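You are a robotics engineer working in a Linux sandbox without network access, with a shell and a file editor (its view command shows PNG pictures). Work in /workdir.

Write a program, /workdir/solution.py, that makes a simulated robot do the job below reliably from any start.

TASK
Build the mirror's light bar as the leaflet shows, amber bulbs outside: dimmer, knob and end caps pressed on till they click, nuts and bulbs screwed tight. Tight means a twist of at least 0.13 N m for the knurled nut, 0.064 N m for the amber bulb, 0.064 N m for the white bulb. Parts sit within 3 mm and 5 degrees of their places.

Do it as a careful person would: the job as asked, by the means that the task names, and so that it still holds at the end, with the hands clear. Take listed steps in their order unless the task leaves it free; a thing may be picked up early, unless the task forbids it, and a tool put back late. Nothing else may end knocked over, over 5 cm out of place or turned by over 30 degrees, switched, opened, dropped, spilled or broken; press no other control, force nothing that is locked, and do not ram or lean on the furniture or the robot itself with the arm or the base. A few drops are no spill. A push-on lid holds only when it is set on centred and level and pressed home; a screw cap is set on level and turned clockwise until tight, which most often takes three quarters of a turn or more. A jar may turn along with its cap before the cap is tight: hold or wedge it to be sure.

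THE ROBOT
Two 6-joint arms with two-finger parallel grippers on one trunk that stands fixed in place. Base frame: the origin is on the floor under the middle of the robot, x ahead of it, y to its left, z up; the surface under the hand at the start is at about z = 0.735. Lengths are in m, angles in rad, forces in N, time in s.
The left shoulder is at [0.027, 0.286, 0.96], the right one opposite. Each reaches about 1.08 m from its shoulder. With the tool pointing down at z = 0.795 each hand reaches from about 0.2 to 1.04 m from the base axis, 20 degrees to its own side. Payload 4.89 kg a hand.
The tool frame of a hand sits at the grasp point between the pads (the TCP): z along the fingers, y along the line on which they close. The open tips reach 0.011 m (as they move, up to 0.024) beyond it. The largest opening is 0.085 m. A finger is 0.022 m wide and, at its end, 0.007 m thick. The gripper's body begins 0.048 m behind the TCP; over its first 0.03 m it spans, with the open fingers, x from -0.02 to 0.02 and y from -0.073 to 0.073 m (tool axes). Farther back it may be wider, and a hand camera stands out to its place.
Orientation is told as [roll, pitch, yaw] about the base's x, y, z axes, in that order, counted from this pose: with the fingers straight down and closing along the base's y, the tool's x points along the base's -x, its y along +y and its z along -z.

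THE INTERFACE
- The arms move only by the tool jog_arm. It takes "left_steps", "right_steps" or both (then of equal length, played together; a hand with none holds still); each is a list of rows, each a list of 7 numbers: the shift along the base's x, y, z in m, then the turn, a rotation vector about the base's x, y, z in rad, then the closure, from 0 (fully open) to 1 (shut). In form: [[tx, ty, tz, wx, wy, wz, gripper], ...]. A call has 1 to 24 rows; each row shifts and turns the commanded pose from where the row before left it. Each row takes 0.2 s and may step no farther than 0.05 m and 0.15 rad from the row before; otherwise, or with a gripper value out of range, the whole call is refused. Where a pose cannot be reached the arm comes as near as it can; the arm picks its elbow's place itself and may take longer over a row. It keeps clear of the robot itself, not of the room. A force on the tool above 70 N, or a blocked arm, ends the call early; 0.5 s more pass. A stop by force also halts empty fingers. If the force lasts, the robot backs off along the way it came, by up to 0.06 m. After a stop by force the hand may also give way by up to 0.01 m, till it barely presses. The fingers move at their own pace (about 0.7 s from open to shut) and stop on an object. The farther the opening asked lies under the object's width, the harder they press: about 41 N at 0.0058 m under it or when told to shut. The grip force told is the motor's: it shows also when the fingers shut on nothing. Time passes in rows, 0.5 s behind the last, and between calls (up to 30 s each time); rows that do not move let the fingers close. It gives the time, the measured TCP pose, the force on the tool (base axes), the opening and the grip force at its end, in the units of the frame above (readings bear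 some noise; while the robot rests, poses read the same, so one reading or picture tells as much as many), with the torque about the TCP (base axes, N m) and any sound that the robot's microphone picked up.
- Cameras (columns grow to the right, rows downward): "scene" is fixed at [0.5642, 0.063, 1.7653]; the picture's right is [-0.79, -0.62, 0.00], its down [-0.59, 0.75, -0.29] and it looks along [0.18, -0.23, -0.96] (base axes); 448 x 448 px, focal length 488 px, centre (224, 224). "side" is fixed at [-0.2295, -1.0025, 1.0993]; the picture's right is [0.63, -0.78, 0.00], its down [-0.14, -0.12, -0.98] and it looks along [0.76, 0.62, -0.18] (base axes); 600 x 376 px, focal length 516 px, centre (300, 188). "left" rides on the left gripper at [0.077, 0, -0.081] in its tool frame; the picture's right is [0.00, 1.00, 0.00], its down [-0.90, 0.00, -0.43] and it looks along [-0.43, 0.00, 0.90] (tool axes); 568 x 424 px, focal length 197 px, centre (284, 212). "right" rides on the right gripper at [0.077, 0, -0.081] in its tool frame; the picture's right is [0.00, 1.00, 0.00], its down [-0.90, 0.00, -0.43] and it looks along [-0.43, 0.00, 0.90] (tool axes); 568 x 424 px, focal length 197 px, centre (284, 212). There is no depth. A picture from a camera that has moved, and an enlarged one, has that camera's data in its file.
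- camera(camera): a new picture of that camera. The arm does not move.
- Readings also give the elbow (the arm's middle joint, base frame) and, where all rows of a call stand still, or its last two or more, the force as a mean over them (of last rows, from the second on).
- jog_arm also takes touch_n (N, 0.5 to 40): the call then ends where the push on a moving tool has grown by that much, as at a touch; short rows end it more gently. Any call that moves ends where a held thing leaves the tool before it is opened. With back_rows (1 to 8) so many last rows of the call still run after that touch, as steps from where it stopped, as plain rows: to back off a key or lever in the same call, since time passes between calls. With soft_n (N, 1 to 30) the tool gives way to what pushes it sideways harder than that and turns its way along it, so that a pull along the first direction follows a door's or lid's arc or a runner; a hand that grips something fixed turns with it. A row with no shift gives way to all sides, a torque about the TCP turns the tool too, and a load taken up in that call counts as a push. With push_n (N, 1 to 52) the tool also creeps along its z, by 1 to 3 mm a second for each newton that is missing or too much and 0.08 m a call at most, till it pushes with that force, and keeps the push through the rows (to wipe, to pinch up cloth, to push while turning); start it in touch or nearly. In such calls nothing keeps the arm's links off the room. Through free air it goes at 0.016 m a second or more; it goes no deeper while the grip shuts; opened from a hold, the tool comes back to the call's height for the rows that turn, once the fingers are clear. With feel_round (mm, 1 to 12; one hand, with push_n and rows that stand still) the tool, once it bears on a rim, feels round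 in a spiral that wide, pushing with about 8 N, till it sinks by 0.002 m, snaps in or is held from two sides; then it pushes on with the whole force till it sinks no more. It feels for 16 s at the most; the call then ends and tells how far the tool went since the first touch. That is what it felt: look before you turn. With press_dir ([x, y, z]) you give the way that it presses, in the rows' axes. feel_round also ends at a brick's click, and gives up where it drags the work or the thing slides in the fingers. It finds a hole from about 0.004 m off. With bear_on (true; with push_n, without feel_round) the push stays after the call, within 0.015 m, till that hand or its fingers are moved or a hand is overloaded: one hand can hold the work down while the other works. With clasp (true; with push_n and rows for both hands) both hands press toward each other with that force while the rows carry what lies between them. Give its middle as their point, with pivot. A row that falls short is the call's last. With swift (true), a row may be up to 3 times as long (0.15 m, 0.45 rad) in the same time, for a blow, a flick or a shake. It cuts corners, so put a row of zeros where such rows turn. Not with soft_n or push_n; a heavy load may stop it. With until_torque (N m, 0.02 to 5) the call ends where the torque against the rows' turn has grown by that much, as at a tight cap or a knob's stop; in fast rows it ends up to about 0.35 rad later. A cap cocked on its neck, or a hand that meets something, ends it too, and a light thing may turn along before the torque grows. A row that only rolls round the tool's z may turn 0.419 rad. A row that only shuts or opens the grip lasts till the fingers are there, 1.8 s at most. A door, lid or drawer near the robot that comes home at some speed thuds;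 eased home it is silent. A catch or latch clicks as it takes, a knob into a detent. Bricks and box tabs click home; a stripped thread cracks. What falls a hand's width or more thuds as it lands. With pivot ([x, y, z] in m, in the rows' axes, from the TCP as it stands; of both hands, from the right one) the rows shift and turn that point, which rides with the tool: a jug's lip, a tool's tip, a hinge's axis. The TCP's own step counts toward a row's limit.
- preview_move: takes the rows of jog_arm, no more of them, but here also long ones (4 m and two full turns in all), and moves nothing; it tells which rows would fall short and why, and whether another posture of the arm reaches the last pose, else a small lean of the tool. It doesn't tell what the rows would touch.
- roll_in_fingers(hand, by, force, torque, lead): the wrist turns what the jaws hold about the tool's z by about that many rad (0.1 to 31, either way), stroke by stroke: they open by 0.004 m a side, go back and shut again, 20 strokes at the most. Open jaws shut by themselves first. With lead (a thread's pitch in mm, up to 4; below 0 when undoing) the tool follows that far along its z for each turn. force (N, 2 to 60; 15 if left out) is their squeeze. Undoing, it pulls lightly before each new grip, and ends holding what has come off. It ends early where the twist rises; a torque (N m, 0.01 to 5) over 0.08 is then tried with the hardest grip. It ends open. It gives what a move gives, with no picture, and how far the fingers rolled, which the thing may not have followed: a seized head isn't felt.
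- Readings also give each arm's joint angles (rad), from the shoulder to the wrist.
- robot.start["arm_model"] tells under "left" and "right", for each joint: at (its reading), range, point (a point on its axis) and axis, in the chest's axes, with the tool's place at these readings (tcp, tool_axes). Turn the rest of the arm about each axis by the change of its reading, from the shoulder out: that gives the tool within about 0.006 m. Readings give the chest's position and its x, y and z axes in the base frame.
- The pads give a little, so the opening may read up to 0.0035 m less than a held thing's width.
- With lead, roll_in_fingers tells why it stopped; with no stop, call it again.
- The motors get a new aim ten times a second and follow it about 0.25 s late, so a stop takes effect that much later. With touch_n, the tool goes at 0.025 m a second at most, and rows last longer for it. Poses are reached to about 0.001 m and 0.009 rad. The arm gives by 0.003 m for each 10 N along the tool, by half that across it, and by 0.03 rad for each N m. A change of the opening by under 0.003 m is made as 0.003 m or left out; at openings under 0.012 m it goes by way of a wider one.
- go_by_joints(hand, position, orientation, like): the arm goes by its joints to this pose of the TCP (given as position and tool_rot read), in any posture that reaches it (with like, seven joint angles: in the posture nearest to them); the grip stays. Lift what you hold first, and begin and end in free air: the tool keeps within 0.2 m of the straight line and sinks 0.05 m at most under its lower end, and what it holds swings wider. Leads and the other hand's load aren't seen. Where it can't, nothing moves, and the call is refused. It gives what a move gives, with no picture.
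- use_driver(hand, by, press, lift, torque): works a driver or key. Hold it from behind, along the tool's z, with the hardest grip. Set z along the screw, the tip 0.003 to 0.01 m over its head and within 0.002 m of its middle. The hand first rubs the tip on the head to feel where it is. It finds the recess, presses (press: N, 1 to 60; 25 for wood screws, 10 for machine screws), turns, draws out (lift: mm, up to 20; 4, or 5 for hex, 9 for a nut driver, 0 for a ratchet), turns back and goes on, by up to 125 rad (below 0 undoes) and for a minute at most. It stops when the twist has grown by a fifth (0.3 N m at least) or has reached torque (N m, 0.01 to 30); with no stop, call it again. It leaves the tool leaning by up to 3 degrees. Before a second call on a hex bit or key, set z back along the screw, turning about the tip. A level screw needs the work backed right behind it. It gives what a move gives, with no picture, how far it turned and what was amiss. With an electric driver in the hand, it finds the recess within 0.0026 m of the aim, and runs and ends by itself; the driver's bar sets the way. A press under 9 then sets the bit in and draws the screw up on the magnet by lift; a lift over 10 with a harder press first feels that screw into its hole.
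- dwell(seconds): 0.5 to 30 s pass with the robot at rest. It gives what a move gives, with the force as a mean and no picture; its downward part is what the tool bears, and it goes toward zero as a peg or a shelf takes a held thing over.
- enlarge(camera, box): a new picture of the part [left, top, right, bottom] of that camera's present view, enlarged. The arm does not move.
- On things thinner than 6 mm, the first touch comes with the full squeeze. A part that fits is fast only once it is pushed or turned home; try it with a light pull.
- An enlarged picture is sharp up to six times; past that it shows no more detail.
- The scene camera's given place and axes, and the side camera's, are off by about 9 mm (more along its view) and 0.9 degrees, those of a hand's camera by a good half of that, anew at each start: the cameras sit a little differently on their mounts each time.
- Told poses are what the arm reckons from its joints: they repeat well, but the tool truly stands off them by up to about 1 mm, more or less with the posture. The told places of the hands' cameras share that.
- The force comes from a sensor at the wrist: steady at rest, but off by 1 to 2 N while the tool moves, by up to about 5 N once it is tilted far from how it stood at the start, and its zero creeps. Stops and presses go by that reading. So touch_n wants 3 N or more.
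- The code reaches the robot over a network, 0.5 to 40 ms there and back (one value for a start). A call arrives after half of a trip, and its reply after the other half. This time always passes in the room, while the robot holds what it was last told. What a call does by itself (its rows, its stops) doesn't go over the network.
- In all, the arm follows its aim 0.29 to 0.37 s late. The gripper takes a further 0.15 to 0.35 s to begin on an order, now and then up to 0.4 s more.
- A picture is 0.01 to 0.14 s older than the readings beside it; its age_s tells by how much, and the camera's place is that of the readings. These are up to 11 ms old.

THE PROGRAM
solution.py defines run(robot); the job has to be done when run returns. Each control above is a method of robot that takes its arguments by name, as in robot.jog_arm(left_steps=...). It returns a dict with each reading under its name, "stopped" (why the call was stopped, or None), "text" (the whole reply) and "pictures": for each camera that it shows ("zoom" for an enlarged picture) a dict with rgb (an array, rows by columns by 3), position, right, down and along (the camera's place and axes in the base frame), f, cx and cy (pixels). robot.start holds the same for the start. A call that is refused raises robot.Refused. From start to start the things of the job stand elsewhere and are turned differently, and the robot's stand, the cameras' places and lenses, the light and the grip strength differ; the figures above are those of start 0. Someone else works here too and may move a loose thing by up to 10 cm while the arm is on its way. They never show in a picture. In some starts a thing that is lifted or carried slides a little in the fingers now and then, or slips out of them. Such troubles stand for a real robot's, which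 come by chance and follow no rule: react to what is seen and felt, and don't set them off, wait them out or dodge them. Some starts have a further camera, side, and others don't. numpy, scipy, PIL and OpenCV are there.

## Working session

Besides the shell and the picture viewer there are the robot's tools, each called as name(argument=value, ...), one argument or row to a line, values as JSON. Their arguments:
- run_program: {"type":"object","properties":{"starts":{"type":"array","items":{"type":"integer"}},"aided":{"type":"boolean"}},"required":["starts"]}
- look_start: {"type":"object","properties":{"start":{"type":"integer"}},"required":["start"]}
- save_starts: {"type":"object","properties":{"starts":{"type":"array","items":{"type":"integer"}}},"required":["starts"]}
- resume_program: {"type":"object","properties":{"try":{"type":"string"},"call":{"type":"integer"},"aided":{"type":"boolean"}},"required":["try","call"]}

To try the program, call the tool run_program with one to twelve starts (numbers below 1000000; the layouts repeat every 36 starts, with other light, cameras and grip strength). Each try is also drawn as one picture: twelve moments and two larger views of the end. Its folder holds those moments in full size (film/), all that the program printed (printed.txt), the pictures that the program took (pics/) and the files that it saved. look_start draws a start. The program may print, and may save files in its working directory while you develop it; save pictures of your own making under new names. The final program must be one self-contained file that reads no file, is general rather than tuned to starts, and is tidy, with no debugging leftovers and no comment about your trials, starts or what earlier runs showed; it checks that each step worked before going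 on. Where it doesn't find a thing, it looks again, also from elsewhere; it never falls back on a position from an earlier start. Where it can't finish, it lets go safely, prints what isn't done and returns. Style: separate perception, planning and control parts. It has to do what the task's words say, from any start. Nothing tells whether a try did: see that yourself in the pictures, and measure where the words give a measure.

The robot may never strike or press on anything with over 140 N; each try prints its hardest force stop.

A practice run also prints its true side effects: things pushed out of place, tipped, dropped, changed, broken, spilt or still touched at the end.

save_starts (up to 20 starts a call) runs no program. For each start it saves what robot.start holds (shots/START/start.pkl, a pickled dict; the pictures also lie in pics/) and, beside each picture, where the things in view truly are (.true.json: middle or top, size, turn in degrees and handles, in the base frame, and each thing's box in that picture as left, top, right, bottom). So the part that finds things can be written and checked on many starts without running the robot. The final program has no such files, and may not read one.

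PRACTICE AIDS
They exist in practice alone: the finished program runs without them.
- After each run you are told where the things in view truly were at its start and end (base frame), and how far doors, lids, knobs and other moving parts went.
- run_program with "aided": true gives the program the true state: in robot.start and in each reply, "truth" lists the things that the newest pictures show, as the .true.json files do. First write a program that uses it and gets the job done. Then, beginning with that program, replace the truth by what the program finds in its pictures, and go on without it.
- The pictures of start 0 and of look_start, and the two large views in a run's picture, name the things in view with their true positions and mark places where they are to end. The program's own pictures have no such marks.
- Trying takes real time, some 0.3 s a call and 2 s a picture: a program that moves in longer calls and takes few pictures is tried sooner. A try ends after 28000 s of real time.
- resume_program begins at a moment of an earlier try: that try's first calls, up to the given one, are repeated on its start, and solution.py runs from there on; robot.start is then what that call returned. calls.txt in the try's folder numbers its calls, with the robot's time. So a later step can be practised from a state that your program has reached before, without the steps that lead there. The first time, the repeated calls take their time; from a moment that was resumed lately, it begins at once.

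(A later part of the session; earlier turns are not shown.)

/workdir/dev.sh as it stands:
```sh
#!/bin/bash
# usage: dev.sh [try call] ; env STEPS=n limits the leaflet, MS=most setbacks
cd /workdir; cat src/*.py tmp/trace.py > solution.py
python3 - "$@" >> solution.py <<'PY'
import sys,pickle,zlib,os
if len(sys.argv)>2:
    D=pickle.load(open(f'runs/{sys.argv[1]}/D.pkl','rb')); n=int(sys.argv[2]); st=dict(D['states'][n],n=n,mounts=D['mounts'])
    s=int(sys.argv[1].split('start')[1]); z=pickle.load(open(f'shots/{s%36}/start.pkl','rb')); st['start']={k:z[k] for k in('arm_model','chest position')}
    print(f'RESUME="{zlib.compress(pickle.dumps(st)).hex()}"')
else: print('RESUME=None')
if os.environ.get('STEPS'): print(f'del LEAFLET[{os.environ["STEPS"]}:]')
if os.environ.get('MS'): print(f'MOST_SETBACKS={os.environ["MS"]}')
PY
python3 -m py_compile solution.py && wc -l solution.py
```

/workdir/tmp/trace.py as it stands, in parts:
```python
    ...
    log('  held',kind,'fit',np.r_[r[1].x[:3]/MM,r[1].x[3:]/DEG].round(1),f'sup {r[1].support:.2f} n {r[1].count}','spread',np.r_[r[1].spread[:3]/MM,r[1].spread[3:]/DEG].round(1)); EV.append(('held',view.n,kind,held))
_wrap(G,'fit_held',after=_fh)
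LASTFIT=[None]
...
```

```bash
cd /workdir && cat src/44_plan.py
```

```text
@dataclass
class Fitting:
    """How a kind of part goes on; heights are in mm above its seat."""
    entry: float  # where it first meets the rail's pins, studs or sockets
    caught: float  # below this they hold it in line
    most_tilt: float  # of the tool that brings it, in degrees
    clicks: bool = False
    thread: float = 0.0  # where its thread takes
    lead: float = 0.0
    torque: float = 0.0
    squeeze: float = 0.0  # of the fingers while they run it down its thread

    @property
    def force(self):
        """A push that leads it onto its seat, yet is too light to shift it in the fingers."""
        return 11 if self.clicks else 8


FITTINGS = {
    "dimmer": Fitting(8, 6.3, 1, clicks=True),
    "cover": Fitting(32, 9, 26),
    "nut": Fitting(11, 8, 1, thread=5, lead=0.8, torque=0.18, squeeze=20),
    "knob": Fitting(11, 6, 1, clicks=True),
    "cap": Fitting(11, 6, 1, clicks=True),
    "rosette": Fitting(29, 12, 26),
    "sleeve": Fitting(19, 8, 38),
    "bulb": Fitting(20, 14, 76, thread=8.4, lead=2.8, torque=0.1, squeeze=8),
}


@dataclass
class Seat:
    """A part's place in the rail's frame, in mm."""
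    kind: str
    x: float
    height: float

    @property
    def fitting(self):
        return FITTINGS[self.kind.split()[-1]]

    @property
    def pose(self):
        return pose((self.x * MM, 0, self.height * MM), turn(UP * np.pi / 2) if self.kind == "cap" else None)

    def carries(self, rail, thing):
        """Whether a part stands on this seat's pins, stud or socket already."""
        off = inverse(rail @ self.pose) @ thing.pose
        return (thing.kind == self.kind and off[2, 2] > 0.985 and np.hypot(*off[:2, 3]) < 0.003
                and off[2, 3] < self.fitting.caught * MM)

    def __str__(self):
        return f"the {self.kind} at {self.x:+.0f} mm"


# The leaflet's steps, in their order.
LEAFLET = [
    [Seat("dimmer", 0, BASE_TOP)],
    [Seat("cover", 0, BASE_TOP)],
    [Seat("nut", x, COVER_TOP) for x in STUDS],
    [Seat("knob", 0, COVER_TOP + 3)] + [Seat("cap", x, BASE_TOP) for x in CAP_PLACES],
    [Seat("rosette", x, COVER_TOP) for x in SOCKETS],
    [Seat("sleeve", x, COVER_TOP + 10) for x in SOCKETS],
    [Seat(f"{colour} bulb", x, 110) for colour, x in zip(("amber", "white", "white", "amber"), SOCKETS)],
]

BOXES = ("dimmer", "cap", "cover")
TILTS = np.array([0, -12, 12, -25, 25, -37, 37, -45, 45, -53, 53]) * DEG
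HOVER = 0.045


@dataclass
class Move:
    """How a hand takes a part (`grasp` is the tool's pose in the part's frame) and where it brings it.

    With a seat, the part is fitted there; otherwise it is set down at the goal, or pulled there over the bench.
    """
    thing: Thing
    hand: str
    grasp: np.ndarray
    width: float
    opening: float
    cost: float
    goal: np.ndarray = None
    seat: Seat = None
    pulled: bool = False
    askew: np.ndarray = field(default_factory=pose)  # how the closing fingers turn the part, in its own frame

    @property
    def approach(self):
        """The tool's pose before it comes down around the part."""
        tool = self.thing.pose @ self.grasp
        return shifted(tool, (0.025 if self.pulled else HOVER) * way_out(tool))


def grip_axes(thing):
    """Axes of the tool whose pads would lie flat on a part, or touch it on a diameter."""
    axes = thing.pose[:3, :3]
    if "bulb" in thing.kind:
        every = [turn(UP * yaw) @ turn(EX * roll * DEG) @ tool_axes(0, tilt)
                 for yaw in YAWS for roll in (0, -18, 18, -28, 28) for tilt in TILTS]
        return [a for a in every if abs(a[:, 1] @ axes[:, 2]) < 0.42]
    if thing.kind in BOXES:
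        sides = {"cover": (1,), "dimmer": (0, 1), "cap": (0, 1, 2)}[thing.kind]
        lines = [sign * axes[:, k] for k in sides for sign in (1, -1)]
    else:
        level = unit(np.cross(axes[:, 2], EY if abs(axes[2, 2]) > 0.99 else UP))
        lines = [turn(axes[:, 2] * yaw) @ level for yaw in YAWS]
    downs = [(y, unit(y * y[2] - UP)) for y in lines if abs(y[2]) < 0.48]
    return [np.c_[np.cross(y, z), y, z] @ turn(EY * tilt) for y, z in downs for tilt in TILTS]


def grips(thing, up):
    """Triples (tool pose, width, cost) of grips whose tips stay off the ground, now and when `up` points up."""
    main, points, centre = apply(thing.pose, thing.shape.solids[0].points), thing.points, thing.middle
    deepest, room = 0.6 * thing.shape.middle[2], 0.0018
    if thing.kind == "rosette" and thing.upright:  # its rim is so low that the tips go right down to the bench
        deepest, room = thing.shape.middle[2], 0.0
    low = thing.kind == "rosette" or (thing.kind in BOXES and not thing.upright and thing.pose[2, :3] @ up > 0.5)
    shifts = range(-100, 101, 20) if thing.kind == "cover" else (0, -4.5, 4.5) + (-8.5, 8.5) * bool(low)
    choices = [(shift * MM, deepest) for shift in shifts]
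    if "bulb" in thing.kind:
        centre, deepest, choices = thing.pose[:3, 3], 0.014, [(0, 0.014), (0, 0.005)]
    floors = [(normal, (points @ normal).min() + room) for normal in (UP, thing.pose[:3, :3] @ up)]
    least = 0.002 if floors[1][0][2] > 0.5 else 0.001 if thing.kind == "rosette" or "bulb" in thing.kind else -0.003
    for axes, (shift, depth) in itertools.product(grip_axes(thing), choices):
        x, y, z = axes.T
        width = 2 * GLOBE * MM if "bulb" in thing.kind else round(np.ptp(main @ y), 3)
        start = centre + shift * (unit(x * (1, 1, 0)) if thing.kind == "cover" else x)
        for normal, level in floors:
            corner = start @ normal - 0.011 * abs(normal @ x) - (width / 2 + 0.0105) * abs(normal @ y)
            depth = min(depth, (corner - level) / max(-normal @ z, 0.05))
        if depth > least:
            off_centre = (shift / 0.06) ** 2 if thing.kind == "cover" else abs(shift) / 0.02
            cost = (0.6 * (angle_between(z, -UP) / (45 * DEG)) ** 2 + 2 * abs(y[2]) + off_centre
                    + ramp(depth, min(deepest, 0.008), 0.0) + ramp(depth, 0.002, -0.003))
            if "bulb" in thing.kind and not thing.upright:
                cost += 1.5 * ramp(x @ thing.pose[:3, 2], -0.25, 0.0)  # the globe would hide the base from the camera
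            yield pose(start + (depth - finger_reach(width)) * z, axes), width, cost


def way_out(tools):
    """The direction in which open fingers leave a part: as nearly upward as they can without brushing it."""
    closing = tools[..., :3, 1]
    return unit(UP - closing * closing[..., 2:])


def strain(arm, tools, rise):
    """A cost for working at some tool poses and above them; infinite where that is out of reach."""
    joints, above = arm.solve(tools, 0.035), arm.solve(shifted(tools, rise), 0.035)
    cost = ramp(np.minimum(joints[..., 2], above[..., 2]), 0.75, 0.25) + 0.5 * ramp(np.abs(joints[..., 5]), 1.4, 3.0)
    return np.where(np.isfinite(cost), cost, np.inf)


def crowding(arm, space, tools, opening):
    """A cost for having the open gripper at some tool poses; infinite where it would touch something."""
    body = gripper_skin(round(opening, 3))
    room = np.minimum(space.clearance(arm, tools, body, 5),
                      space.clearance(arm, shifted(tools, 0.02 * way_out(tools)), body, 5))
    return np.where(room > 0.0008, 3 * ramp(room, 0.008, 0.0) ** 2, np.inf)


def picks(arms, space, thing, up):
    """The ways to take a part that are in reach and clear, the best first."""
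    options, moves = list(grips(thing, up)), []
    for (hand, arm), width in itertools.product(arms.items(), {width for _, width, _ in options}):
        tools, costs = (np.array([option[k] for option in options if option[1] == width]) for k in (0, 2))
        costs = costs + strain(arm, tools, HOVER * way_out(tools))
        tools, costs = tools[np.isfinite(costs)], costs[np.isfinite(costs)]
        if len(tools):
            openings = width + np.array([0.014, 0.007])
            extra = np.array([crowding(arm, space, tools, opening) for opening in openings]) + [[0], [0.5]]
            moves += [Move(thing, hand, inverse(thing.pose) @ tool, width, openings[k], cost)
                      for tool, k, cost in zip(tools, extra.argmin(0), costs + extra.min(0)) if np.isfinite(cost)]
    return sorted(moves, key=lambda move: move.cost)


def deliveries(arms, space, moves, goals, most_tilt, rise):
    """For each goal that one of the moves can take its part to, the best such move."""
    best = {}
    for hand, width in {(move.hand, move.width) for move in moves}:
        own = [move for move in moves if (move.hand, move.width) == (hand, width)]
        tools = np.array(goals)[:, None] @ np.array([move.grasp for move in own])
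        tilts = np.arccos(np.clip(-tools[..., 2, 2], -1, 1))
        costs = [move.cost for move in own] + strain(arms[hand], tools, rise * UP) + 0.6 * (tilts / (45 * DEG)) ** 2
        costs[(tilts > most_tilt) | (np.abs(tools[..., 2, 1]) > 0.6)] = np.inf
        ranked = np.argsort(costs, axis=1)[:, :max(1200 // len(goals), 6)]
        pairs = [(g, m) for g, row in enumerate(ranked) for m in row if np.isfinite(costs[g, m])]
        if pairs:
            extras = crowding(arms[hand], space, shifted([tools[pair] for pair in pairs], 0.005 * UP), width + 0.007)
            for (g, m), extra in zip(pairs, extras):
                if costs[g, m] + extra < (best[g].cost if g in best else np.inf):
                    best[g] = replace(own[m], cost=costs[g, m] + extra, goal=goals[g])
    return sorted(best.values(), key=lambda move: move.cost)


def laid(thing, up):
    """A part's pose on the bench, with its middle over the origin, when the direction `up` of its own frame is up."""
    axes = Rotation.align_vectors([UP], [up])[0].as_matrix()
    return pose(np.r_[-(axes @ thing.shape.middle)[:2], -(thing.shape.points @ axes.T)[:, 2].min()], axes)


def next_ups(thing):
    """Directions of a part's own frame that may be up when it is set down again, the more useful first."""
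    now = thing.pose[2, :3]
    if "bulb" in thing.kind:
        spins = YAWS[::6] if thing.upright else [heading(now)]
        return [turn(UP * spin) @ (np.cos(BULB_LEAN), 0, np.sin(BULB_LEAN)) for spin in spins]
    if now[2] < -0.7:
        return [EY, -EY] + [EX, -EX] * (thing.kind not in BOXES)
    side = unit(now * (np.eye(3)[np.abs(now[:2]).argmax()] if thing.kind in BOXES else (1, 1, 0)))
    return [UP] if thing.upright else [UP, side]


def outward(rail, seat):
    """The direction from the rail's middle toward a seat."""
    return np.sign(seat.x) * rail[:3, 0]


class Planner:
    """Finds the next move that brings one part nearer to its seat. After setbacks it varies its choice of grip."""

    def __init__(self, arms, scene, thing, setbacks=0):
        self.arms, self.scene, self.thing, self.setbacks = arms, scene, thing, setbacks
        self.space = Space(scene.heights([thing]))

    def picks(self, thing, up):
        chance, spread = np.random.default_rng(self.setbacks), np.clip(self.setbacks - 1, 0, 3)
        moves = picks(self.arms, self.space, thing, up)
        return sorted((replace(move, cost=move.cost + spread * chance.random()) for move in moves), key=lambda m: m.cost)

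    def to_seat(self, thing, seat):
        """The best move straight to the seat, or None."""
        if not (thing.upright or "bulb" in thing.kind):
            return None
        goals = [self.scene.rail @ seat.pose @ pose(axes=turn(UP * yaw))
                 for yaw in ((0, np.pi) if thing.kind in BOXES else YAWS)]
        if thing.kind == "cover":
            goals = [min(goals, key=lambda goal: angle_between(goal[:3, 0], thing.pose[:3, 0]))]
        moves = self.picks(thing, UP)
        groups = [(moves, goals)]
        if thing.kind == "cap":  # the fingers are wider than a cap, and must not stand out toward the cover
            groups = [([move for move in moves if (goal @ move.grasp - goal)[:3, 3] @ outward(self.scene.rail, seat) > 0.003],
                       [goal]) for goal in goals]
        found = [replace(move, seat=seat) for group in groups for move in deliveries(
            self.arms, self.space, *group, seat.fitting.most_tilt * DEG, seat.fitting.entry * MM + 0.03)]
        return min(found, key=lambda move: move.cost, default=None)

    def at_seat(self, seat):
        """The best way to hold a part at its seat, or None if there is no room for that."""
        return self.to_seat(Thing(seat.kind, self.scene.rail @ seat.pose), seat)

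    def spots(self, near, kept_free=False):
        """Places on the bench, outside cells to be kept free, with room for the part and for the fingers around it."""
        radius = np.linalg.norm(self.thing.shape.points - self.thing.shape.middle, axis=1).max()
        next_door = self.scene.wary & (np.abs(BENCH.xy[..., 1] - self.scene.rail[1, 3]) > 0.4)
        firm = distance_to(~self.scene.firm | kept_free | next_door) * BENCH.cell
        room = np.minimum(self.space.layers[0], firm + 0.008) - radius
        merit = np.minimum(room, 0.045) - 0.1 * np.linalg.norm(BENCH.xy - near, axis=-1)
        return [BENCH.xy[cell] for cell in BENCH.peaks(np.where(room > 0.014, merit, -1).astype(np.float32), -0.5, 0.03, 8)]

    def to_bench(self, moves, up, spots):
        """Those of some moves that can set the part down at one of the spots, the best first."""
        rest, ranked = laid(self.thing, up), []
        for rank, spot in enumerate(spots):
            found = deliveries(self.arms, self.space, moves, [flat(spot, yaw) @ rest for yaw in YAWS], 56 * DEG, HOVER)
            round_one = up @ UP > 0.9 and self.thing.kind not in BOXES
            ranked += [replace(move, cost=move.cost + 0.15 * rank) for move in found[:1 if round_one else 24]]
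            if len(ranked) >= 40:
                break
        return sorted(ranked, key=lambda move: move.cost)

    def aside(self, kept_free):
        """A move that takes the part off some cells, or None."""
        up = next_ups(self.thing)[-1]
        moves = self.picks(self.thing, up)[:150]
        return next(iter(self.to_bench(moves, up, self.spots((0.66, self.thing.middle[1]), kept_free))), None)

    def toward(self, seat, thing=None, stops=2):
        """The first of the moves that lead to the seat by way of so many stops at most, with their whole cost; or None."""
        thing = thing or self.thing
        best = self.to_seat(thing, seat)
        if not stops or thing.kind == "cover" or (best and (best.cost < 4 or seat.carries(self.scene.rail, thing))):
            return best
        spots = self.spots((0.66, apply(self.scene.rail, seat.pose[:3, 3])[1] / 3))
        for further, up in itertools.product(range(stops), next_ups(thing)):
            tried = []
            for move in self.to_bench(self.picks(thing, up)[:150], up, spots):
                if len(tried) >= (5 if further else 10) or (best and best.cost < move.cost + 3):
                    break
                if all(gap(move.goal, other) > 0.02 or np.linalg.norm(turn_vector(move.goal @ inverse(other))) > 0.7
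                       for other in tried):
                    tried.append(move.goal)
                    rest = self.toward(seat, Thing(thing.kind, move.goal), further)
                    if rest and (not best or move.cost + rest.cost + 1.5 < best.cost):
                        best = replace(move, cost=move.cost + rest.cost + 1.5)
            if best and best.cost < 9:
                break
        return best

    def pull(self, seat):
        """A move that draws the cover nearer with a finger in each of two of its holes; or None."""
        cover, moves = self.thing, []
        inward = cover.pose[:3, 1] * -np.sign(cover.pose[0, 1])
        shifts = np.arange(0, 0.12, 0.01)[:, None] * inward
        lifts = (self.to_seat(Thing("cover", shifted(cover.pose, shift)), seat) for shift in shifts)
        needed = next((k for k, lift in enumerate(lifts) if lift and lift.cost < 6), len(shifts))
        ways = itertools.product(self.arms.items(), (*STUDS, 0), np.radians((25, 35, 45)), (1, -1))
        for (hand, arm), along, tilt, side in ways:
            axes, depth = tool_axes(heading(side * inward), side * tilt), 0.021 * np.sin(tilt) * np.cos(tilt)
            corner = apply(cover.pose, (along * MM, 0, COVER_HEIGHT * MM - depth)) + inward * depth / np.tan(2 * tilt)
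            tool = pose(corner + 0.011 * side * axes[:, 0] - finger_reach(FULL_OPENING) * axes[:, 2], axes)
            tools = np.array([shifted(tool, shift) for shift in shifts[:needed + 3]])
            costs = strain(arm, tools, 0.025 * UP)
            last = np.cumprod(np.isfinite(costs + crowding(arm, self.space, tools, FULL_OPENING))).sum() - 1
            if last > 2:
                moves.append(Move(cover, hand, inverse(cover.pose) @ tool, 0, FULL_OPENING, costs[0] + tilt - last,
                                  shifted(cover.pose, shifts[last]), pulled=True))
        return min(moves, key=lambda move: move.cost, default=None)

    def fetch(self):
        """A move that brings the part nearer by a grip that is askew, or None. The fingers turn all but a globe in line."""
        thing, space, up, moves = self.thing, Space(self.scene.heights()), next_ups(self.thing)[-1], []
        for skew in np.array([15, -15, 30, -30, 45, -45]) * DEG:
            turned = Thing(thing.kind, pose(thing.middle, turn(UP * skew)) @ pose(-thing.middle) @ thing.pose)
            for move in [move for move in self.picks(turned, up) if move.width < 0.05][:25]:
                extra = crowding(self.arms[move.hand], space, (turned.pose @ move.grasp)[None], FULL_OPENING)[0]
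                if np.isfinite(extra):
                    moves.append(replace(move, opening=FULL_OPENING, cost=move.cost + extra + 2 * abs(skew)))
        for move in self.to_bench(moves, up, self.spots((0.66, thing.middle[1]))):
            askew = inverse(thing.pose) @ move.thing.pose
            move = replace(move, thing=thing, grasp=askew @ move.grasp)
            return replace(move, goal=move.goal @ inverse(askew)) if "bulb" in thing.kind else replace(move, askew=askew)
        return None

    def nearer(self, seat):
        """A move for a part that no plain grip can bring to its seat, or None."""
        return self.pull(seat) if self.thing.kind == "cover" else self.fetch()


def headroom(arms, move):
    """A map of the level up to which things may stand without being in the way of a move."""
    start, shift = move.thing.pose, (move.goal - move.thing.pose)[:3, 3]
    places = [shifted(start, share * shift) for share in np.linspace(0, 1, 12)] if move.pulled else [move.goal] * bool(move.seat)
    tools = np.array([start] + places) @ move.grasp
    points = np.vstack([*apply(tools, gripper_skin(round(move.opening, 3))), *arms[move.hand].wrist_skin(tools),
                        *(apply(place, move.thing.shape.skin) for place in places)])
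    levels = np.full(BENCH.shape, np.inf, np.float32)
    np.minimum.at(levels, BENCH.index(points), points[:, 2] - 0.006)
    return cv2.erode(levels, cv2.getStructuringElement(cv2.MORPH_ELLIPSE, (11, 11)))


def make_room(arms, scene, thing, seat):
    """Plan for a part as if its small neighbours were gone. Gives a move that takes one out of its way, or None."""
    cleared = copy.copy(scene)
    cleared.loose = [other for other in scene.loose if other is thing or other.kind in ("rack", "cover")]
    planner = Planner(arms, cleared, thing)
    moves = list(filter(None, [planner.toward(seat) or planner.nearer(seat), planner.at_seat(seat)]))
    if not moves:
        return None
    levels = np.min([headroom(arms, move) for move in moves], 0)
    skins = {other: apply(other.pose, other.shape.skin) for other in scene.loose if other not in cleared.loose}
    in_the_way = [other for other, skin in skins.items() if np.any(skin[:, 2] > levels[BENCH.index(skin)])]
    return next(filter(None, (Planner(arms, scene, other).aside(levels < TABLE + 0.06) for other in in_the_way)), None)


def pairings(scene, seats):
    """Pairs of a part and a seat, the best first: parts that lie on the rail, then the rest from right to left."""
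    pairs = []
    for kind in sorted({seat.kind for seat in seats}):
        things = sorted((thing for thing in scene.loose if thing.kind == kind), key=lambda thing: thing.middle[1])
        places = sorted((seat for seat in seats if seat.kind == kind), key=lambda seat: (scene.rail @ seat.pose)[1, 3])
        for (i, thing), (k, seat) in itertools.product(enumerate(things), enumerate(places)):
            on_rail = thing.propped and abs(apply(inverse(scene.rail), thing.middle)[1]) < 0.045
            pairs.append(((not seat.carries(scene.rail, thing), not on_rail, abs(i - k),
                           gap(thing.pose, scene.rail @ seat.pose)), thing, seat))
    return [pair[1:] for pair in sorted(pairs, key=lambda pair: pair[0])]


def next_move(arms, scene, seats, setbacks):
    """The next move toward filling some seats, or None. Where seats or parts are hemmed in, it makes room first."""
    pairs = pairings(scene, seats)
    for scene.wary in (True, False):
        stuck = []
        for thing, seat in pairs:
            planner = Planner(arms, scene, thing, setbacks)
            if planner.at_seat(seat):
                if move := planner.toward(seat):
                    return move
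                stuck.append(thing)
        for thing, seat in pairs:
            if move := make_room(arms, scene, thing, seat) or thing in stuck and Planner(arms, scene, thing).nearer(seat):
                return move
    return None


def screwing_grip(arms, space, thing):
    """The best grip from straight above on a part that stands on its thread."""
    moves = [move for move in picks(arms, space, thing, UP) if move.grasp[2, 2] < -0.999 and np.hypot(*move.grasp[:2, 3]) < MM]
    if not moves:
        raise Setback(f"no hand can turn the {thing.kind}")
    return moves[0]
```

```bash
cd /workdir && cat src/60_hand.py src/70_lookout.py
```

```text
# ======================================================================================================================
# CONTROL
# ======================================================================================================================

WIDE_BOX = [95, 36, 473, 318]
SQUEEZE = 0.008  # how far under a part's width the fingers are asked to go
GIVE = 0.0003  # how far the arm yields for each newton
TOUCH = 4.0


class Link:
    """The robot, with its newest readings and what is known of its cameras' mounts."""

    def __init__(self, robot):
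        self.robot, self.reply = robot, robot.start
        self.mounts = {name: CAMERA_ON_TOOL for name in HANDS}
        self.clicked = False

    def move(self, control, **arguments):
        """Work a control. Gives the reason for an early stop, or None."""
        try:
            self.reply = getattr(self.robot, control)(**arguments)
        except self.robot.Refused as refusal:
            raise Setback(f"the robot refused {control}: {refusal}") from None
        for sound in re.findall("snap|click|pop", str(self.reply.get("heard"))):
            self.clicked = sound != "pop"
        return self.reply["stopped"]


class Hand:
    """One arm with its gripper and its camera. `move` is the move under way while it holds a part at the pose `held`."""

    def __init__(self, link, name):
        self.link, self.name = link, name
        self.arm = Arm(link.robot.start, name)
        self.side = 1 if name == "left" else -1
        self.asked = FULL_OPENING
        self.move = self.held = None

    def reading(self, what):
        return np.array(self.link.reply[f"{self.name}_{what}"], float)

    @property
    def tool(self):
        return pose(self.reading("position"), Rotation.from_euler("xyz", self.reading("tool_rot")).as_matrix() @ DOWN)

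    @property
    def opening(self):
        return float(self.reading("opening"))

    @property
    def body(self):
        """Points on the gripper and on its load, in the tool's frame."""
        load = apply(self.held, self.move.thing.shape.skin) if self.move else np.zeros((0, 3))
        return np.vstack([gripper_skin(round(self.opening, 3)), load])

    @property
    def screens(self):
        """The solids that may stand between the camera and what it is to see, in the tool's frame."""
        load = self.move.thing.shape.at(self.held) if self.move else []
        return [Solid(points) for points in gripper_pieces(self.opening)[:7]] + load

    def check_hold(self):
        if self.move and not -0.0045 < self.opening - self.move.width < 0.004:
            kind, self.move = self.move.thing.kind, None
            raise Setback(f"the {kind} is not between the fingers")

    def jog(self, tools, **options):
        """Pass through tool poses, a row for each. Gives the reason for an early stop, or None."""
        path, closure = [self.tool, *tools], float(np.clip(1 - self.asked / FULL_OPENING, 0, 1))
        rows = [[*map(float, b[:3, 3] - a[:3, 3]), *map(float, turn_vector(b @ inverse(a))), closure]
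                for a, b in zip(path, path[1:])]
        for first in range(0, len(rows), 24):
            stop = self.link.move("jog_arm", **{f"{self.name}_steps": rows[first:first + 24]}, **options)
            self.check_hold()
            if stop:
                return stop
        return None

    def stay(self, rows, **options):
        return self.jog([self.tool] * rows, **options)

    def line(self, goal, step=0.015, **options):
        start = self.tool
        shift, twist = goal[:3, 3] - start[:3, 3], turn_vector(goal @ inverse(start))
        count = int(max(np.linalg.norm(shift) / step, np.linalg.norm(twist) / 0.1)) + 1
        return self.jog([pose(start[:3, 3] + share * shift, turn(share * twist) @ start[:3, :3])
                         for share in np.r_[np.linspace(0, 1, count + 1)[1:], 1]], **options)

    def rise(self, height):
        """Go up, as far as the arm reaches, without brushing what is between the fingers."""
        way = UP if self.move else way_out(self.tool)
        goals = [shifted(self.tool, share * height * way) for share in (1, 0.8, 0.6, 0.4)]
        self.line(next((goal for goal in goals if self.arm.reaches(goal)), goals[-1]))

    def travel(self, goal, space):
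        route = plan_route(self.arm, space, np.delete(self.reading("joint angles"), 2), goal, self.body)
        if stop := self.jog(route + [goal]):
            raise Setback(f"the {self.name} arm was stopped on its way: {stop}")

    def park(self, space):
        place = pose((0.42, self.side * 0.57, 1.08), DOWN)
        if gap(self.tool, place) > 0.03:
            self.travel(place, space)

    def feel_to(self, goal):
        """Go straight to a pose, but stop at a touch. Gives whether there was one."""
        return bool(self.line(goal, 0.005, touch_n=TOUCH))

    def push(self, force, **options):
        """Push down till a force is reached, then ease off."""
        for _ in range(3):
            self.stay(8, push_n=force, press_dir=[0, 0, -1], **options)
            if options or self.reading("wrist_force")[2] > force - 3:
                break
        for _ in range(3):
            if (left := self.reading("wrist_force")[2]) > TOUCH:
                self.line(shifted(self.tool, left * GIVE * UP))

    def set_opening(self, opening):
        opening = min(opening, FULL_OPENING)
        if opening != self.asked:
            self.asked = opening
            self.stay(2)

    def grip(self, move):
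        held = inverse(self.tool) @ move.thing.pose @ move.askew
        self.set_opening(move.width - SQUEEZE)
        self.move, self.held = move, held
        self.check_hold()

    def release(self, opening):
        self.move = None
        self.set_opening(opening)

    def screw(self, fitting):
        """Turn what the fingers hold till it is tight, and open them. The last strokes are short, lest the rail turn along."""
        self.move = None
        free_run = 2 * np.pi * (fitting.thread / fitting.lead - 0.42)
        for _ in range(40):
            stop = self.link.move("roll_in_fingers", hand=self.name, by=float(np.clip(free_run, 0.5, 25)),
                                  force=fitting.squeeze, torque=fitting.torque, lead=fitting.lead)
            self.asked = self.opening
            if "torque asked" in str(stop):
                return
            free_run -= self.link.reply["fingers rolled"]
        raise Setback("a thread does not come tight")

    def look(self, box=WIDE_BOX):
        picture = self.link.robot.enlarge(camera=self.name, box=box)["pictures"]["zoom"]
        return View(picture, self.name, self.tool, self.opening, self.link.mounts)


# Where the hands look over the bench from: x, y and the tool's tilt.
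STATIONS = {"right": [(0.65, -0.28, 0), (0.65, -0.56, 0), (0.70, -0.80, 0), (0.84, -0.52, -0.15), (0.82, -0.24, -0.15)],
            "left": [(0.65, 0.0, 0), (0.65, 0.28, 0), (0.72, 0.48, 0), (0.84, 0.26, -0.15), (0.80, 0.0, -0.15)]}


class Lookout:
    """Moves the hands' cameras about and keeps the scene up to date."""

    def __init__(self, hands, scene):
        self.hands, self.scene = hands, scene
        self.surveys = 0
        self.calibrated = False

    def space(self, without=()):
        return Space(self.scene.heights(without))

    def look_from(self, hand, tool, space):
        for other in self.hands.values():
            if other is not hand:
                other.park(space)
        hand.travel(tool, space)
        return hand.look()

    def wide_views(self, space):
        """Pictures of the whole bench; each survey takes them from other places."""
        shift = np.array([(0, 0, 0), (-0.05, 0.07, -0.02), (0.04, -0.07, 0.02)][self.surveys % 3])
        for name, hand in self.hands.items():
            for x, y, tilt in STATIONS[name]:
                station = pose(shift + (x, y, 1.04), tool_axes(0, tilt))
                yield self.look_from(hand, raised(hand.arm, station, station[2, 3]), space)

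    def rail_views(self, rail, space):
        """Closer pictures of the rail, with the cameras turned in several ways."""
        for hand in reversed(self.hands.values()):
            for along, axes in ((0.07, tool_axes(1.5)), (0.1, tool_axes(0)), (0.07, tool_axes(-1.5)),
                                (0.05, turn(-hand.side * 0.4 * EX) @ tool_axes(0, -0.2))):
                tool = viewpoint(hand.arm, space, apply(rail, (hand.side * along, 0, 0.04)), [axes], 0.25)
                if tool is not None:
                    yield self.look_from(hand, tool, space)

    def calibrate(self, views, rail):
        """Find how the cameras sit on the hands, from the rail, the cover and the rack. Gives the rail's pose."""
        long_parts = [Thing("rail", rail)]
        for name in self.hands:
            own = [view for view in views if view.hand == name]
            long_parts[0].pose = aim_camera(own, long_parts[0].pose)
            calibrate(own, long_parts, (4, 3, 2, 1.5))
        long_parts += filter(None, (find_long_part(views, kind, long_parts[0].solids()) for kind in ("cover", "rack")))
        if calibrate(views, long_parts, (3, 2, 1.5, 1.2)) < 0.6:
            views[0].mounts.update(dict.fromkeys(HANDS, CAMERA_ON_TOOL))
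            raise Setback("the cameras' pictures do not agree")
        self.calibrated = True
        return long_parts[0].pose

    def locate_rail(self, views):
        """The rail's pose: it is sought where it last stood, then by its open sockets, then by its end caps."""
        if self.calibrated and self.follow_rail(views):
            return self.scene.rail
        if (rail := find_rail(views, self.scene.rail_shape)) is not None:
            return rail
        if self.calibrated and any(self.follow_rail(views, near=guess) for guess in cap_pairs(views)):
            return self.scene.rail
        raise Setback("the rail is not to be seen")

    def survey(self, wanted, seats):
        """Look over the whole bench for the rail, the wanted parts (a list of kinds) and all that is in the way.

        The parts for some seats are also sought on these seats and, if they are still missing, in any pose anywhere.
        """
        scene, space = self.scene, self.space()
        for hand in self.hands.values():
            hand.set_opening(FULL_OPENING)
        views = list(self.wide_views(space))
        self.surveys += 1
        rail = self.locate_rail(views)
        views += self.rail_views(rail, space)
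        scene.rail = rail if self.calibrated else self.calibrate(views, rail)
        self.follow_rail(views)
        scene.loose = []
        for seat in seats:
            seen = find_on_axis(views, seat.kind, rail @ seat.pose, seat.fitting.entry * MM, scene.solids())
            if seen.merit > 0.55 and (purity(views, seen, scene.solids()) or 0) > 0.3:
                scene.loose.append(seen)
        for kind in ["cover"] * ("cover" in scene.lacking(wanted)) + ["rack"]:
            scene.loose += filter(None, [find_long_part(views, kind, scene.solids())])
        scene.loose += find_parts(views, [kind for kind in scene.lacking(wanted) if kind != "cover"], scene.things())
        for kind in scene.lacking([seat.kind for seat in seats if seat.kind != "cover"]):
            scene.loose += filter(None, [find_stray(views, kind, scene.things())])
        scene.clutter, scene.firm = map_bench(views, scene.solids())

    def follow_rail(self, views, screens=(), near=None):
        """Refit the rail near its last pose, or near another. Gives whether it was found there."""
        scene = self.scene
        others = [solid for thing in scene.loose for solid in thing.solids()] + list(screens)
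        near = scene.rail if near is None else near
        level = flat(near[:2, 3], heading(near[:, 0]))
        for wider, far in (((), 1), ((12, 10, 8, 6), 4)):
            place, fit = fit_on_bench(views, scene.rail_shape, level, (*wider, 4, 2.5, 1.5, 1.2),
                                      (0.003 * far, 0.003 * far, 0.0005, 1e-5, 1e-5, 0.015 * far), others)
            if fit.support > 0.6 and fit.count > 50:
                scene.rail = place
                return True
        return False

    def looks(self, hand, targets, tool, space):
        """Pictures of some points: first from near a tool pose, then from higher up and from other sides."""
        above = np.r_[targets.mean(0)[:2], max(tool[2, 3], targets[:, 2].max()) + 0.05]
        higher = [raised(hand.arm, pose(above, tool_axes(yaw)), above[2]) for yaw in hand.side * np.array([0, 1.5, -1.5])]
        for near in (tool, *higher):
            if (place := vantage(hand.arm, space, near, hand.body, hand.screens, targets)) is not None:
                yield self.look_from(hand, place, space)

    def confirm(self, hand, thing, tool):
        """Look at a loose part from near the place where it is to be gripped, or else from higher up, and refit its pose."""
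        others, best = self.scene.solids([thing]), replace(thing, merit=0.0)
        for view in self.looks(hand, thing.samples, tool, self.space()):
            best = max(best, refit_nearby(view, thing, others), key=lambda seen: seen.merit)
            if best.merit > 0.33:
                break
        if best.merit < 0.22:
            raise Setback(f"the {thing.kind} is not where it was")
        thing.pose, thing.evidence = best.pose, best.evidence

    def sight_seat(self, hand, seat, tool):
        """From near a tool pose over a seat, refit the rail and the part in the hand."""
        targets = np.vstack([circle(12, SOCKET_TOP + 4, x, count=6) for x in SOCKETS if abs(x - seat.x) < 60])
        if seat.kind == "cap":
            targets = np.vstack([targets, lattice((seat.x,), (-28, -17, 17, 28), (BASE_TOP + 2, COVER_TOP))])
        for view in itertools.islice(self.looks(hand, apply(self.scene.rail, targets), tool, self.space()), 3):
            self.follow_held(hand, view)
            if self.follow_rail([view], hand.move.thing.shape.at(view.tool @ hand.held, PLAIN)):
                return
        raise Setback("the rail is not where it was")

    def follow_held(self, hand, view):
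        """Take note if the part in a hand has slid. A bulb is free to swivel, so it is always refitted."""
        thing = hand.move.thing
        held, fit = find_held(view, thing.kind, hand.held)
        slide = np.linalg.norm(apply(held, thing.shape.points) - apply(hand.held, thing.shape.points), axis=1).max()
        if fit.support > 0.5 and ("bulb" in thing.kind or slide > 0.0025):
            hand.held = held

    def check_seat(self, hand, seat, on_rail):
        """Look whether a part sits at its seat, if need be from several sides, and enter it as built."""
        scene, views = self.scene, []
        part = Thing(seat.kind, scene.rail @ on_rail)
        for view in self.looks(hand, part.samples, hand.tool, Space(scene.heights(added=[part]))):
            views.append(view)
            if not self.follow_rail(views, part.solids(PLAIN)) and seat.fitting.lead:
                continue  # the rail may have turned along with the screw
            seen = find_on_axis(views, seat.kind, scene.rail @ on_rail, seat.fitting.entry * MM, scene.solids())
            off = (seen.pose - scene.rail @ on_rail)[:3, 3] * (1, 1, 0.45 if "bulb" in seat.kind else 1)
            if seen.merit > 0.55 and np.linalg.norm(off) < 0.003:  # from above, a globe's height shows only roughly
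                scene.built.append(Thing(seat.kind, on_rail))
                return
        raise Setback(f"{seat} is not seen in its place")
```

```bash
cd /workdir && cat src/80_fitter.py src/90_main.py; cat tmp/ed.py tmp/sum.sh tmp/lg.sh tmp/ends.py
```

```text
class Fitter:
    """Carries out the planned moves."""

    def __init__(self, hands, scene, lookout):
        self.hands, self.scene, self.lookout = hands, scene, lookout
        self.arms = {name: hand.arm for name, hand in hands.items()}

    def carry_out(self, move):
        """Gives whether the move filled its seat. It is left undone if a closer look calls for another plan."""
        hand, thing = self.hands[move.hand], move.thing
        planned = thing.pose
        hand.set_opening(move.opening)
        self.lookout.confirm(hand, thing, planned @ move.grasp)
        turned = np.linalg.norm(turn_vector(thing.pose @ inverse(planned)))
        if gap(planned, thing.pose) > 0.003 or turned > 0.15 or not hand.arm.reaches(move.approach):
            return False
        self.reach_for(hand, move, self.lookout.space())
        if move.pulled:
            self.pull(hand, move)
            return False
        hand.grip(move)
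        self.scene.loose.remove(thing)
        if move.seat:
            self.fit(hand, move)
        else:
            hand.rise(HOVER)
            self.set_down(hand, move.goal)
        return bool(move.seat)

    def reach_for(self, hand, move, space):
        """Bring the open fingers down around a part."""
        tool = move.thing.pose @ move.grasp
        hand.travel(move.approach, space)
        if hand.feel_to(tool) and gap(hand.tool, tool) > 0.002:
            raise Setback(f"something keeps the fingers from the {move.thing.kind}")

    def pull(self, hand, move):
        stop = hand.line(move.goal @ move.grasp, 0.005, touch_n=20)
        hand.rise(0.025)
        move.thing.pose = shifted(move.goal, -0.01 * unit((move.goal - move.thing.pose)[:3, 3]))  # the fingers' play in the holes
        if stop:
            raise Setback(f"the {move.thing.kind} is stuck on the bench")

    def set_down(self, hand, goal):
        move, tool = hand.move, goal @ inverse(hand.held)
        hand.travel(shifted(tool, HOVER * UP), self.lookout.space())
        self.lookout.follow_held(hand, hand.look())
        tool = goal @ inverse(hand.held)
        hand.line(shifted(tool, 0.015 * UP))
        hand.feel_to(shifted(tool, -0.004 * UP))
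        if hand.tool[2, 3] - tool[2, 3] > 0.007:
            raise Setback(f"the place for the {move.thing.kind} is taken")
        self.scene.loose.append(replace(move.thing, pose=goal))
        hand.release(move.width + 0.007)
        hand.rise(HOVER)

    def fit(self, hand, move):
        """Bring the gripped part home on its seat, let go, and check it."""
        seat, fitting = move.seat, move.seat.fitting
        on_rail = inverse(self.scene.rail) @ move.goal
        hand.link.clicked = False
        if seat.carries(self.scene.rail, move.thing):
            hand.push(fitting.force)
        elif not any(self.insert(hand, seat, on_rail) for _ in range(3)):
            raise Setback(f"{seat} does not go on")
        if fitting.clicks:
            self.press_home(hand, Thing(seat.kind, self.scene.rail @ on_rail))
        if fitting.lead:
            hand = self.screw(hand, seat)
        hand.release(max(move.width + 0.007, hand.asked))
        hand.rise(HOVER)
        self.lookout.check_seat(hand, seat, on_rail)

    def insert(self, hand, seat, on_rail):
        """Lift the held part, sight its seat and lower it onto that. Gives whether the seat has caught it."""
        fitting, link = seat.fitting, hand.link
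        clear = COVER_HEIGHT if seat.kind == "cap" else fitting.entry
        aside = 0.002 * outward(self.scene.rail, seat) * (seat.kind == "cap")  # clear of the cover's end

        def tool_at(height):
            """The tool's pose when the part is so many mm above its seat."""
            return shifted(self.scene.rail @ on_rail @ inverse(hand.held), height * MM * UP)

        def caught():
            return link.clicked or hand.tool[2, 3] < tool_at(fitting.caught)[2, 3]

        hand.rise(HOVER)
        self.lookout.sight_seat(hand, seat, tool_at(clear + 12))
        hand.travel(shifted(tool_at(clear + 12), aside), self.lookout.space())
        self.lookout.follow_held(hand, hand.look())
        hand.line(shifted(tool_at(clear + 5), aside))
        if seat.kind == "cap":
            hand.feel_to(shifted(tool_at(fitting.entry + 6), aside))
            hand.line(tool_at(fitting.entry + 4))
        link.clicked = False
        hand.feel_to(tool_at(fitting.thread - 3))
        for search in ({}, {"feel_round": 3 if fitting.clicks else 5}, {}):
            if not caught():
                hand.push(fitting.force, **search)
        return caught()

    def press_home(self, hand, part):
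        """Press a part till it clicks: by the grip or, if that is too weak, with the finger tips on its top."""
        for force in (12, 26):
            if not hand.link.clicked:
                hand.push(force)
        hand.release(hand.move.width + 0.007)
        if hand.link.clicked:
            return
        opening, top = 0.014, apply(part.pose, part.shape.solids[0].points)[:, 2].max()
        tool = pose(np.r_[hand.tool[:2, 3], top + finger_reach(opening)], hand.tool[:3, :3])
        hand.line(shifted(tool, 0.014 * UP))
        hand.set_opening(opening)
        if not hand.feel_to(shifted(tool, -0.004 * UP)):
            raise Setback(f"the {part.kind} is not felt on its seat")
        hand.push(42)
        hand.rise(0.01)

    def screw(self, hand, seat):
        """Screw a part tight, with a new grip if the hand is not on its axis. Gives the hand that did it."""
        tool, part = hand.tool, Thing(seat.kind, shifted(self.scene.rail @ seat.pose, seat.fitting.thread * MM * UP))
        if angle_between(tool[:3, 2], -UP) > 2 * DEG or np.hypot(*hand.held[:2, 3]) > 0.0015:
            hand.release(hand.move.width + 0.007)
            hand.rise(HOVER)
            move = screwing_grip(self.arms, self.lookout.space(), part)
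            space = Space(self.scene.heights(added=[part]))
            if move.hand != hand.name:
                hand.park(space)
            hand = self.hands[move.hand]
            hand.set_opening(move.opening)
            self.reach_for(hand, move, space)
            hand.grip(move)
        hand.screw(seat.fitting)
        return hand

    def clear_hands(self):
        """Put down what a hand still holds, and take both hands out of the way."""
        for hand in self.hands.values():
            if hand.move:
                hand.rise(HOVER)
                self.put_away(hand)
            elif hand.tool[2, 3] < TABLE + 0.16:
                hand.release(hand.opening + 0.01)
                hand.rise(HOVER)

    def put_away(self, hand):
        move = replace(hand.move, grasp=inverse(hand.held))
        planner = Planner(self.arms, self.scene, move.thing)
        spots = planner.spots(hand.tool[:2, 3])
        for up in (next_ups(move.thing)[-1], next_ups(move.thing)[0]):
            for found in planner.to_bench([move], up, spots):
                return self.set_down(hand, found.goal)
        raise Setback(f"there is no place to put down the {move.thing.kind}")


# ======================================================================================================================
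# THE JOB
# ======================================================================================================================

MOST_SETBACKS = 8
MOST_MOVES = 30


class Job:
    def __init__(self, robot):
        link = Link(robot)
        self.hands, self.scene = {name: Hand(link, name) for name in HANDS}, Scene()
        self.lookout = Lookout(self.hands, self.scene)
        self.fitter = Fitter(self.hands, self.scene, self.lookout)
        self.open_seats = [seat for step in LEAFLET for seat in step]
        self.in_doubt = True

    def advance(self, seats, setbacks):
        """Make one move toward filling some seats."""
        if self.in_doubt:
            self.fitter.clear_hands()
            self.lookout.survey([seat.kind for seat in self.open_seats], seats)
        self.in_doubt = True
        move = next_move(self.fitter.arms, self.scene, seats, setbacks)
        if move is None:
            raise Setback(f"no way is found to bring {seats[0]}")
        if self.fitter.carry_out(move):
            self.open_seats.remove(move.seat)
        self.in_doubt = False

    def do_step(self, step):
        """Fill the seats of one of the leaflet's steps. Gives whether that worked."""
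        setbacks = 0
        for _ in range(MOST_MOVES):
            seats = [seat for seat in step if seat in self.open_seats]
            if not seats or setbacks > MOST_SETBACKS:
                break
            try:
                self.advance(seats, setbacks)
            except Setback as setback:
                print(f"Setback: {setback}.")
                setbacks += 1
        return not any(seat in self.open_seats for seat in step)

    def finish(self):
        try:
            self.fitter.clear_hands()
            for hand in self.hands.values():
                hand.park(self.lookout.space())
        except Setback as setback:
            print(f"Setback: {setback}.")


def run(robot):
    job = Job(robot)
    all(job.do_step(step) for step in LEAFLET)
    job.finish()
    print("Not done: " + ", ".join(map(str, job.open_seats)) + "." if job.open_seats else "The light bar is built.")
def sub(f,a,b):
    f='/workdir/src/'+f; s=open(f).read(); assert s.count(a)==1,(f,s.count(a),a); open(f,'w').write(s.replace(a,b))
def rep(f,start,end,b):
    """replace from start marker up to (not including) end marker"""
    f='/workdir/src/'+f; s=open(f).read(); assert s.count(start)==1,(f,s.count(start),start); i=s.index(start); j=s.index(end,i+1) if end else len(s); open(f,'w').write(s[:i]+b+s[j:])
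#!/bin/bash
# anomalies only
for d in /workdir/runs/$1_start*; do n=$(basename $d); echo "== $n"; /workdir/tmp/lg.sh $n | grep -E "SETBACK|SURVEY|END|inserted False|feel_round|pop|thud|crack|rail False|STRAY|push_n.: 42|{} " | cut -c1-${2:-130}; done
#!/bin/bash
# lg.sh run [from] [to]
sed -e "s/{'touch_n': 4.0}/t/" -e "s/{'by'.*}/roll/" -e 's/  */ /g' -e 's/-0\. /0 /g' -e 's/\[ /[/g' /workdir/runs/$1/log.txt | awk -F'[][]' -v a=${2:-0} -v b=${3:-99999} '$2>=a && $2<=b' | cut -c1-190
import sys,glob
from PIL import Image
ds=sorted(glob.glob(f'/workdir/runs/{sys.argv[1]}_start*'),key=lambda d:int(d.split('start')[1]))
ims=[Image.open(sorted(glob.glob(d+'/film/*.png'))[-1]).convert('RGB') for d in ds]; print(ims[0].size,[d.split('start')[1] for d in ds])
w,h=ims[0].size; o=Image.new('RGB',(w*3,h*((len(ims)+2)//3)))
for k,i in enumerate(ims): o.paste(i,(k%3*w,k//3*h))
o.thumbnail((1400,1400)); o.save('/workdir/tmp/g1.png')
```

```bash
cd /workdir && sed -i "s/_wrap(G,'fit_held',after=_fh)/_wrap(G,'find_held',after=_fh)/" tmp/trace.py && MS=6 ./dev.sh
```

```text
2401 solution.py
```

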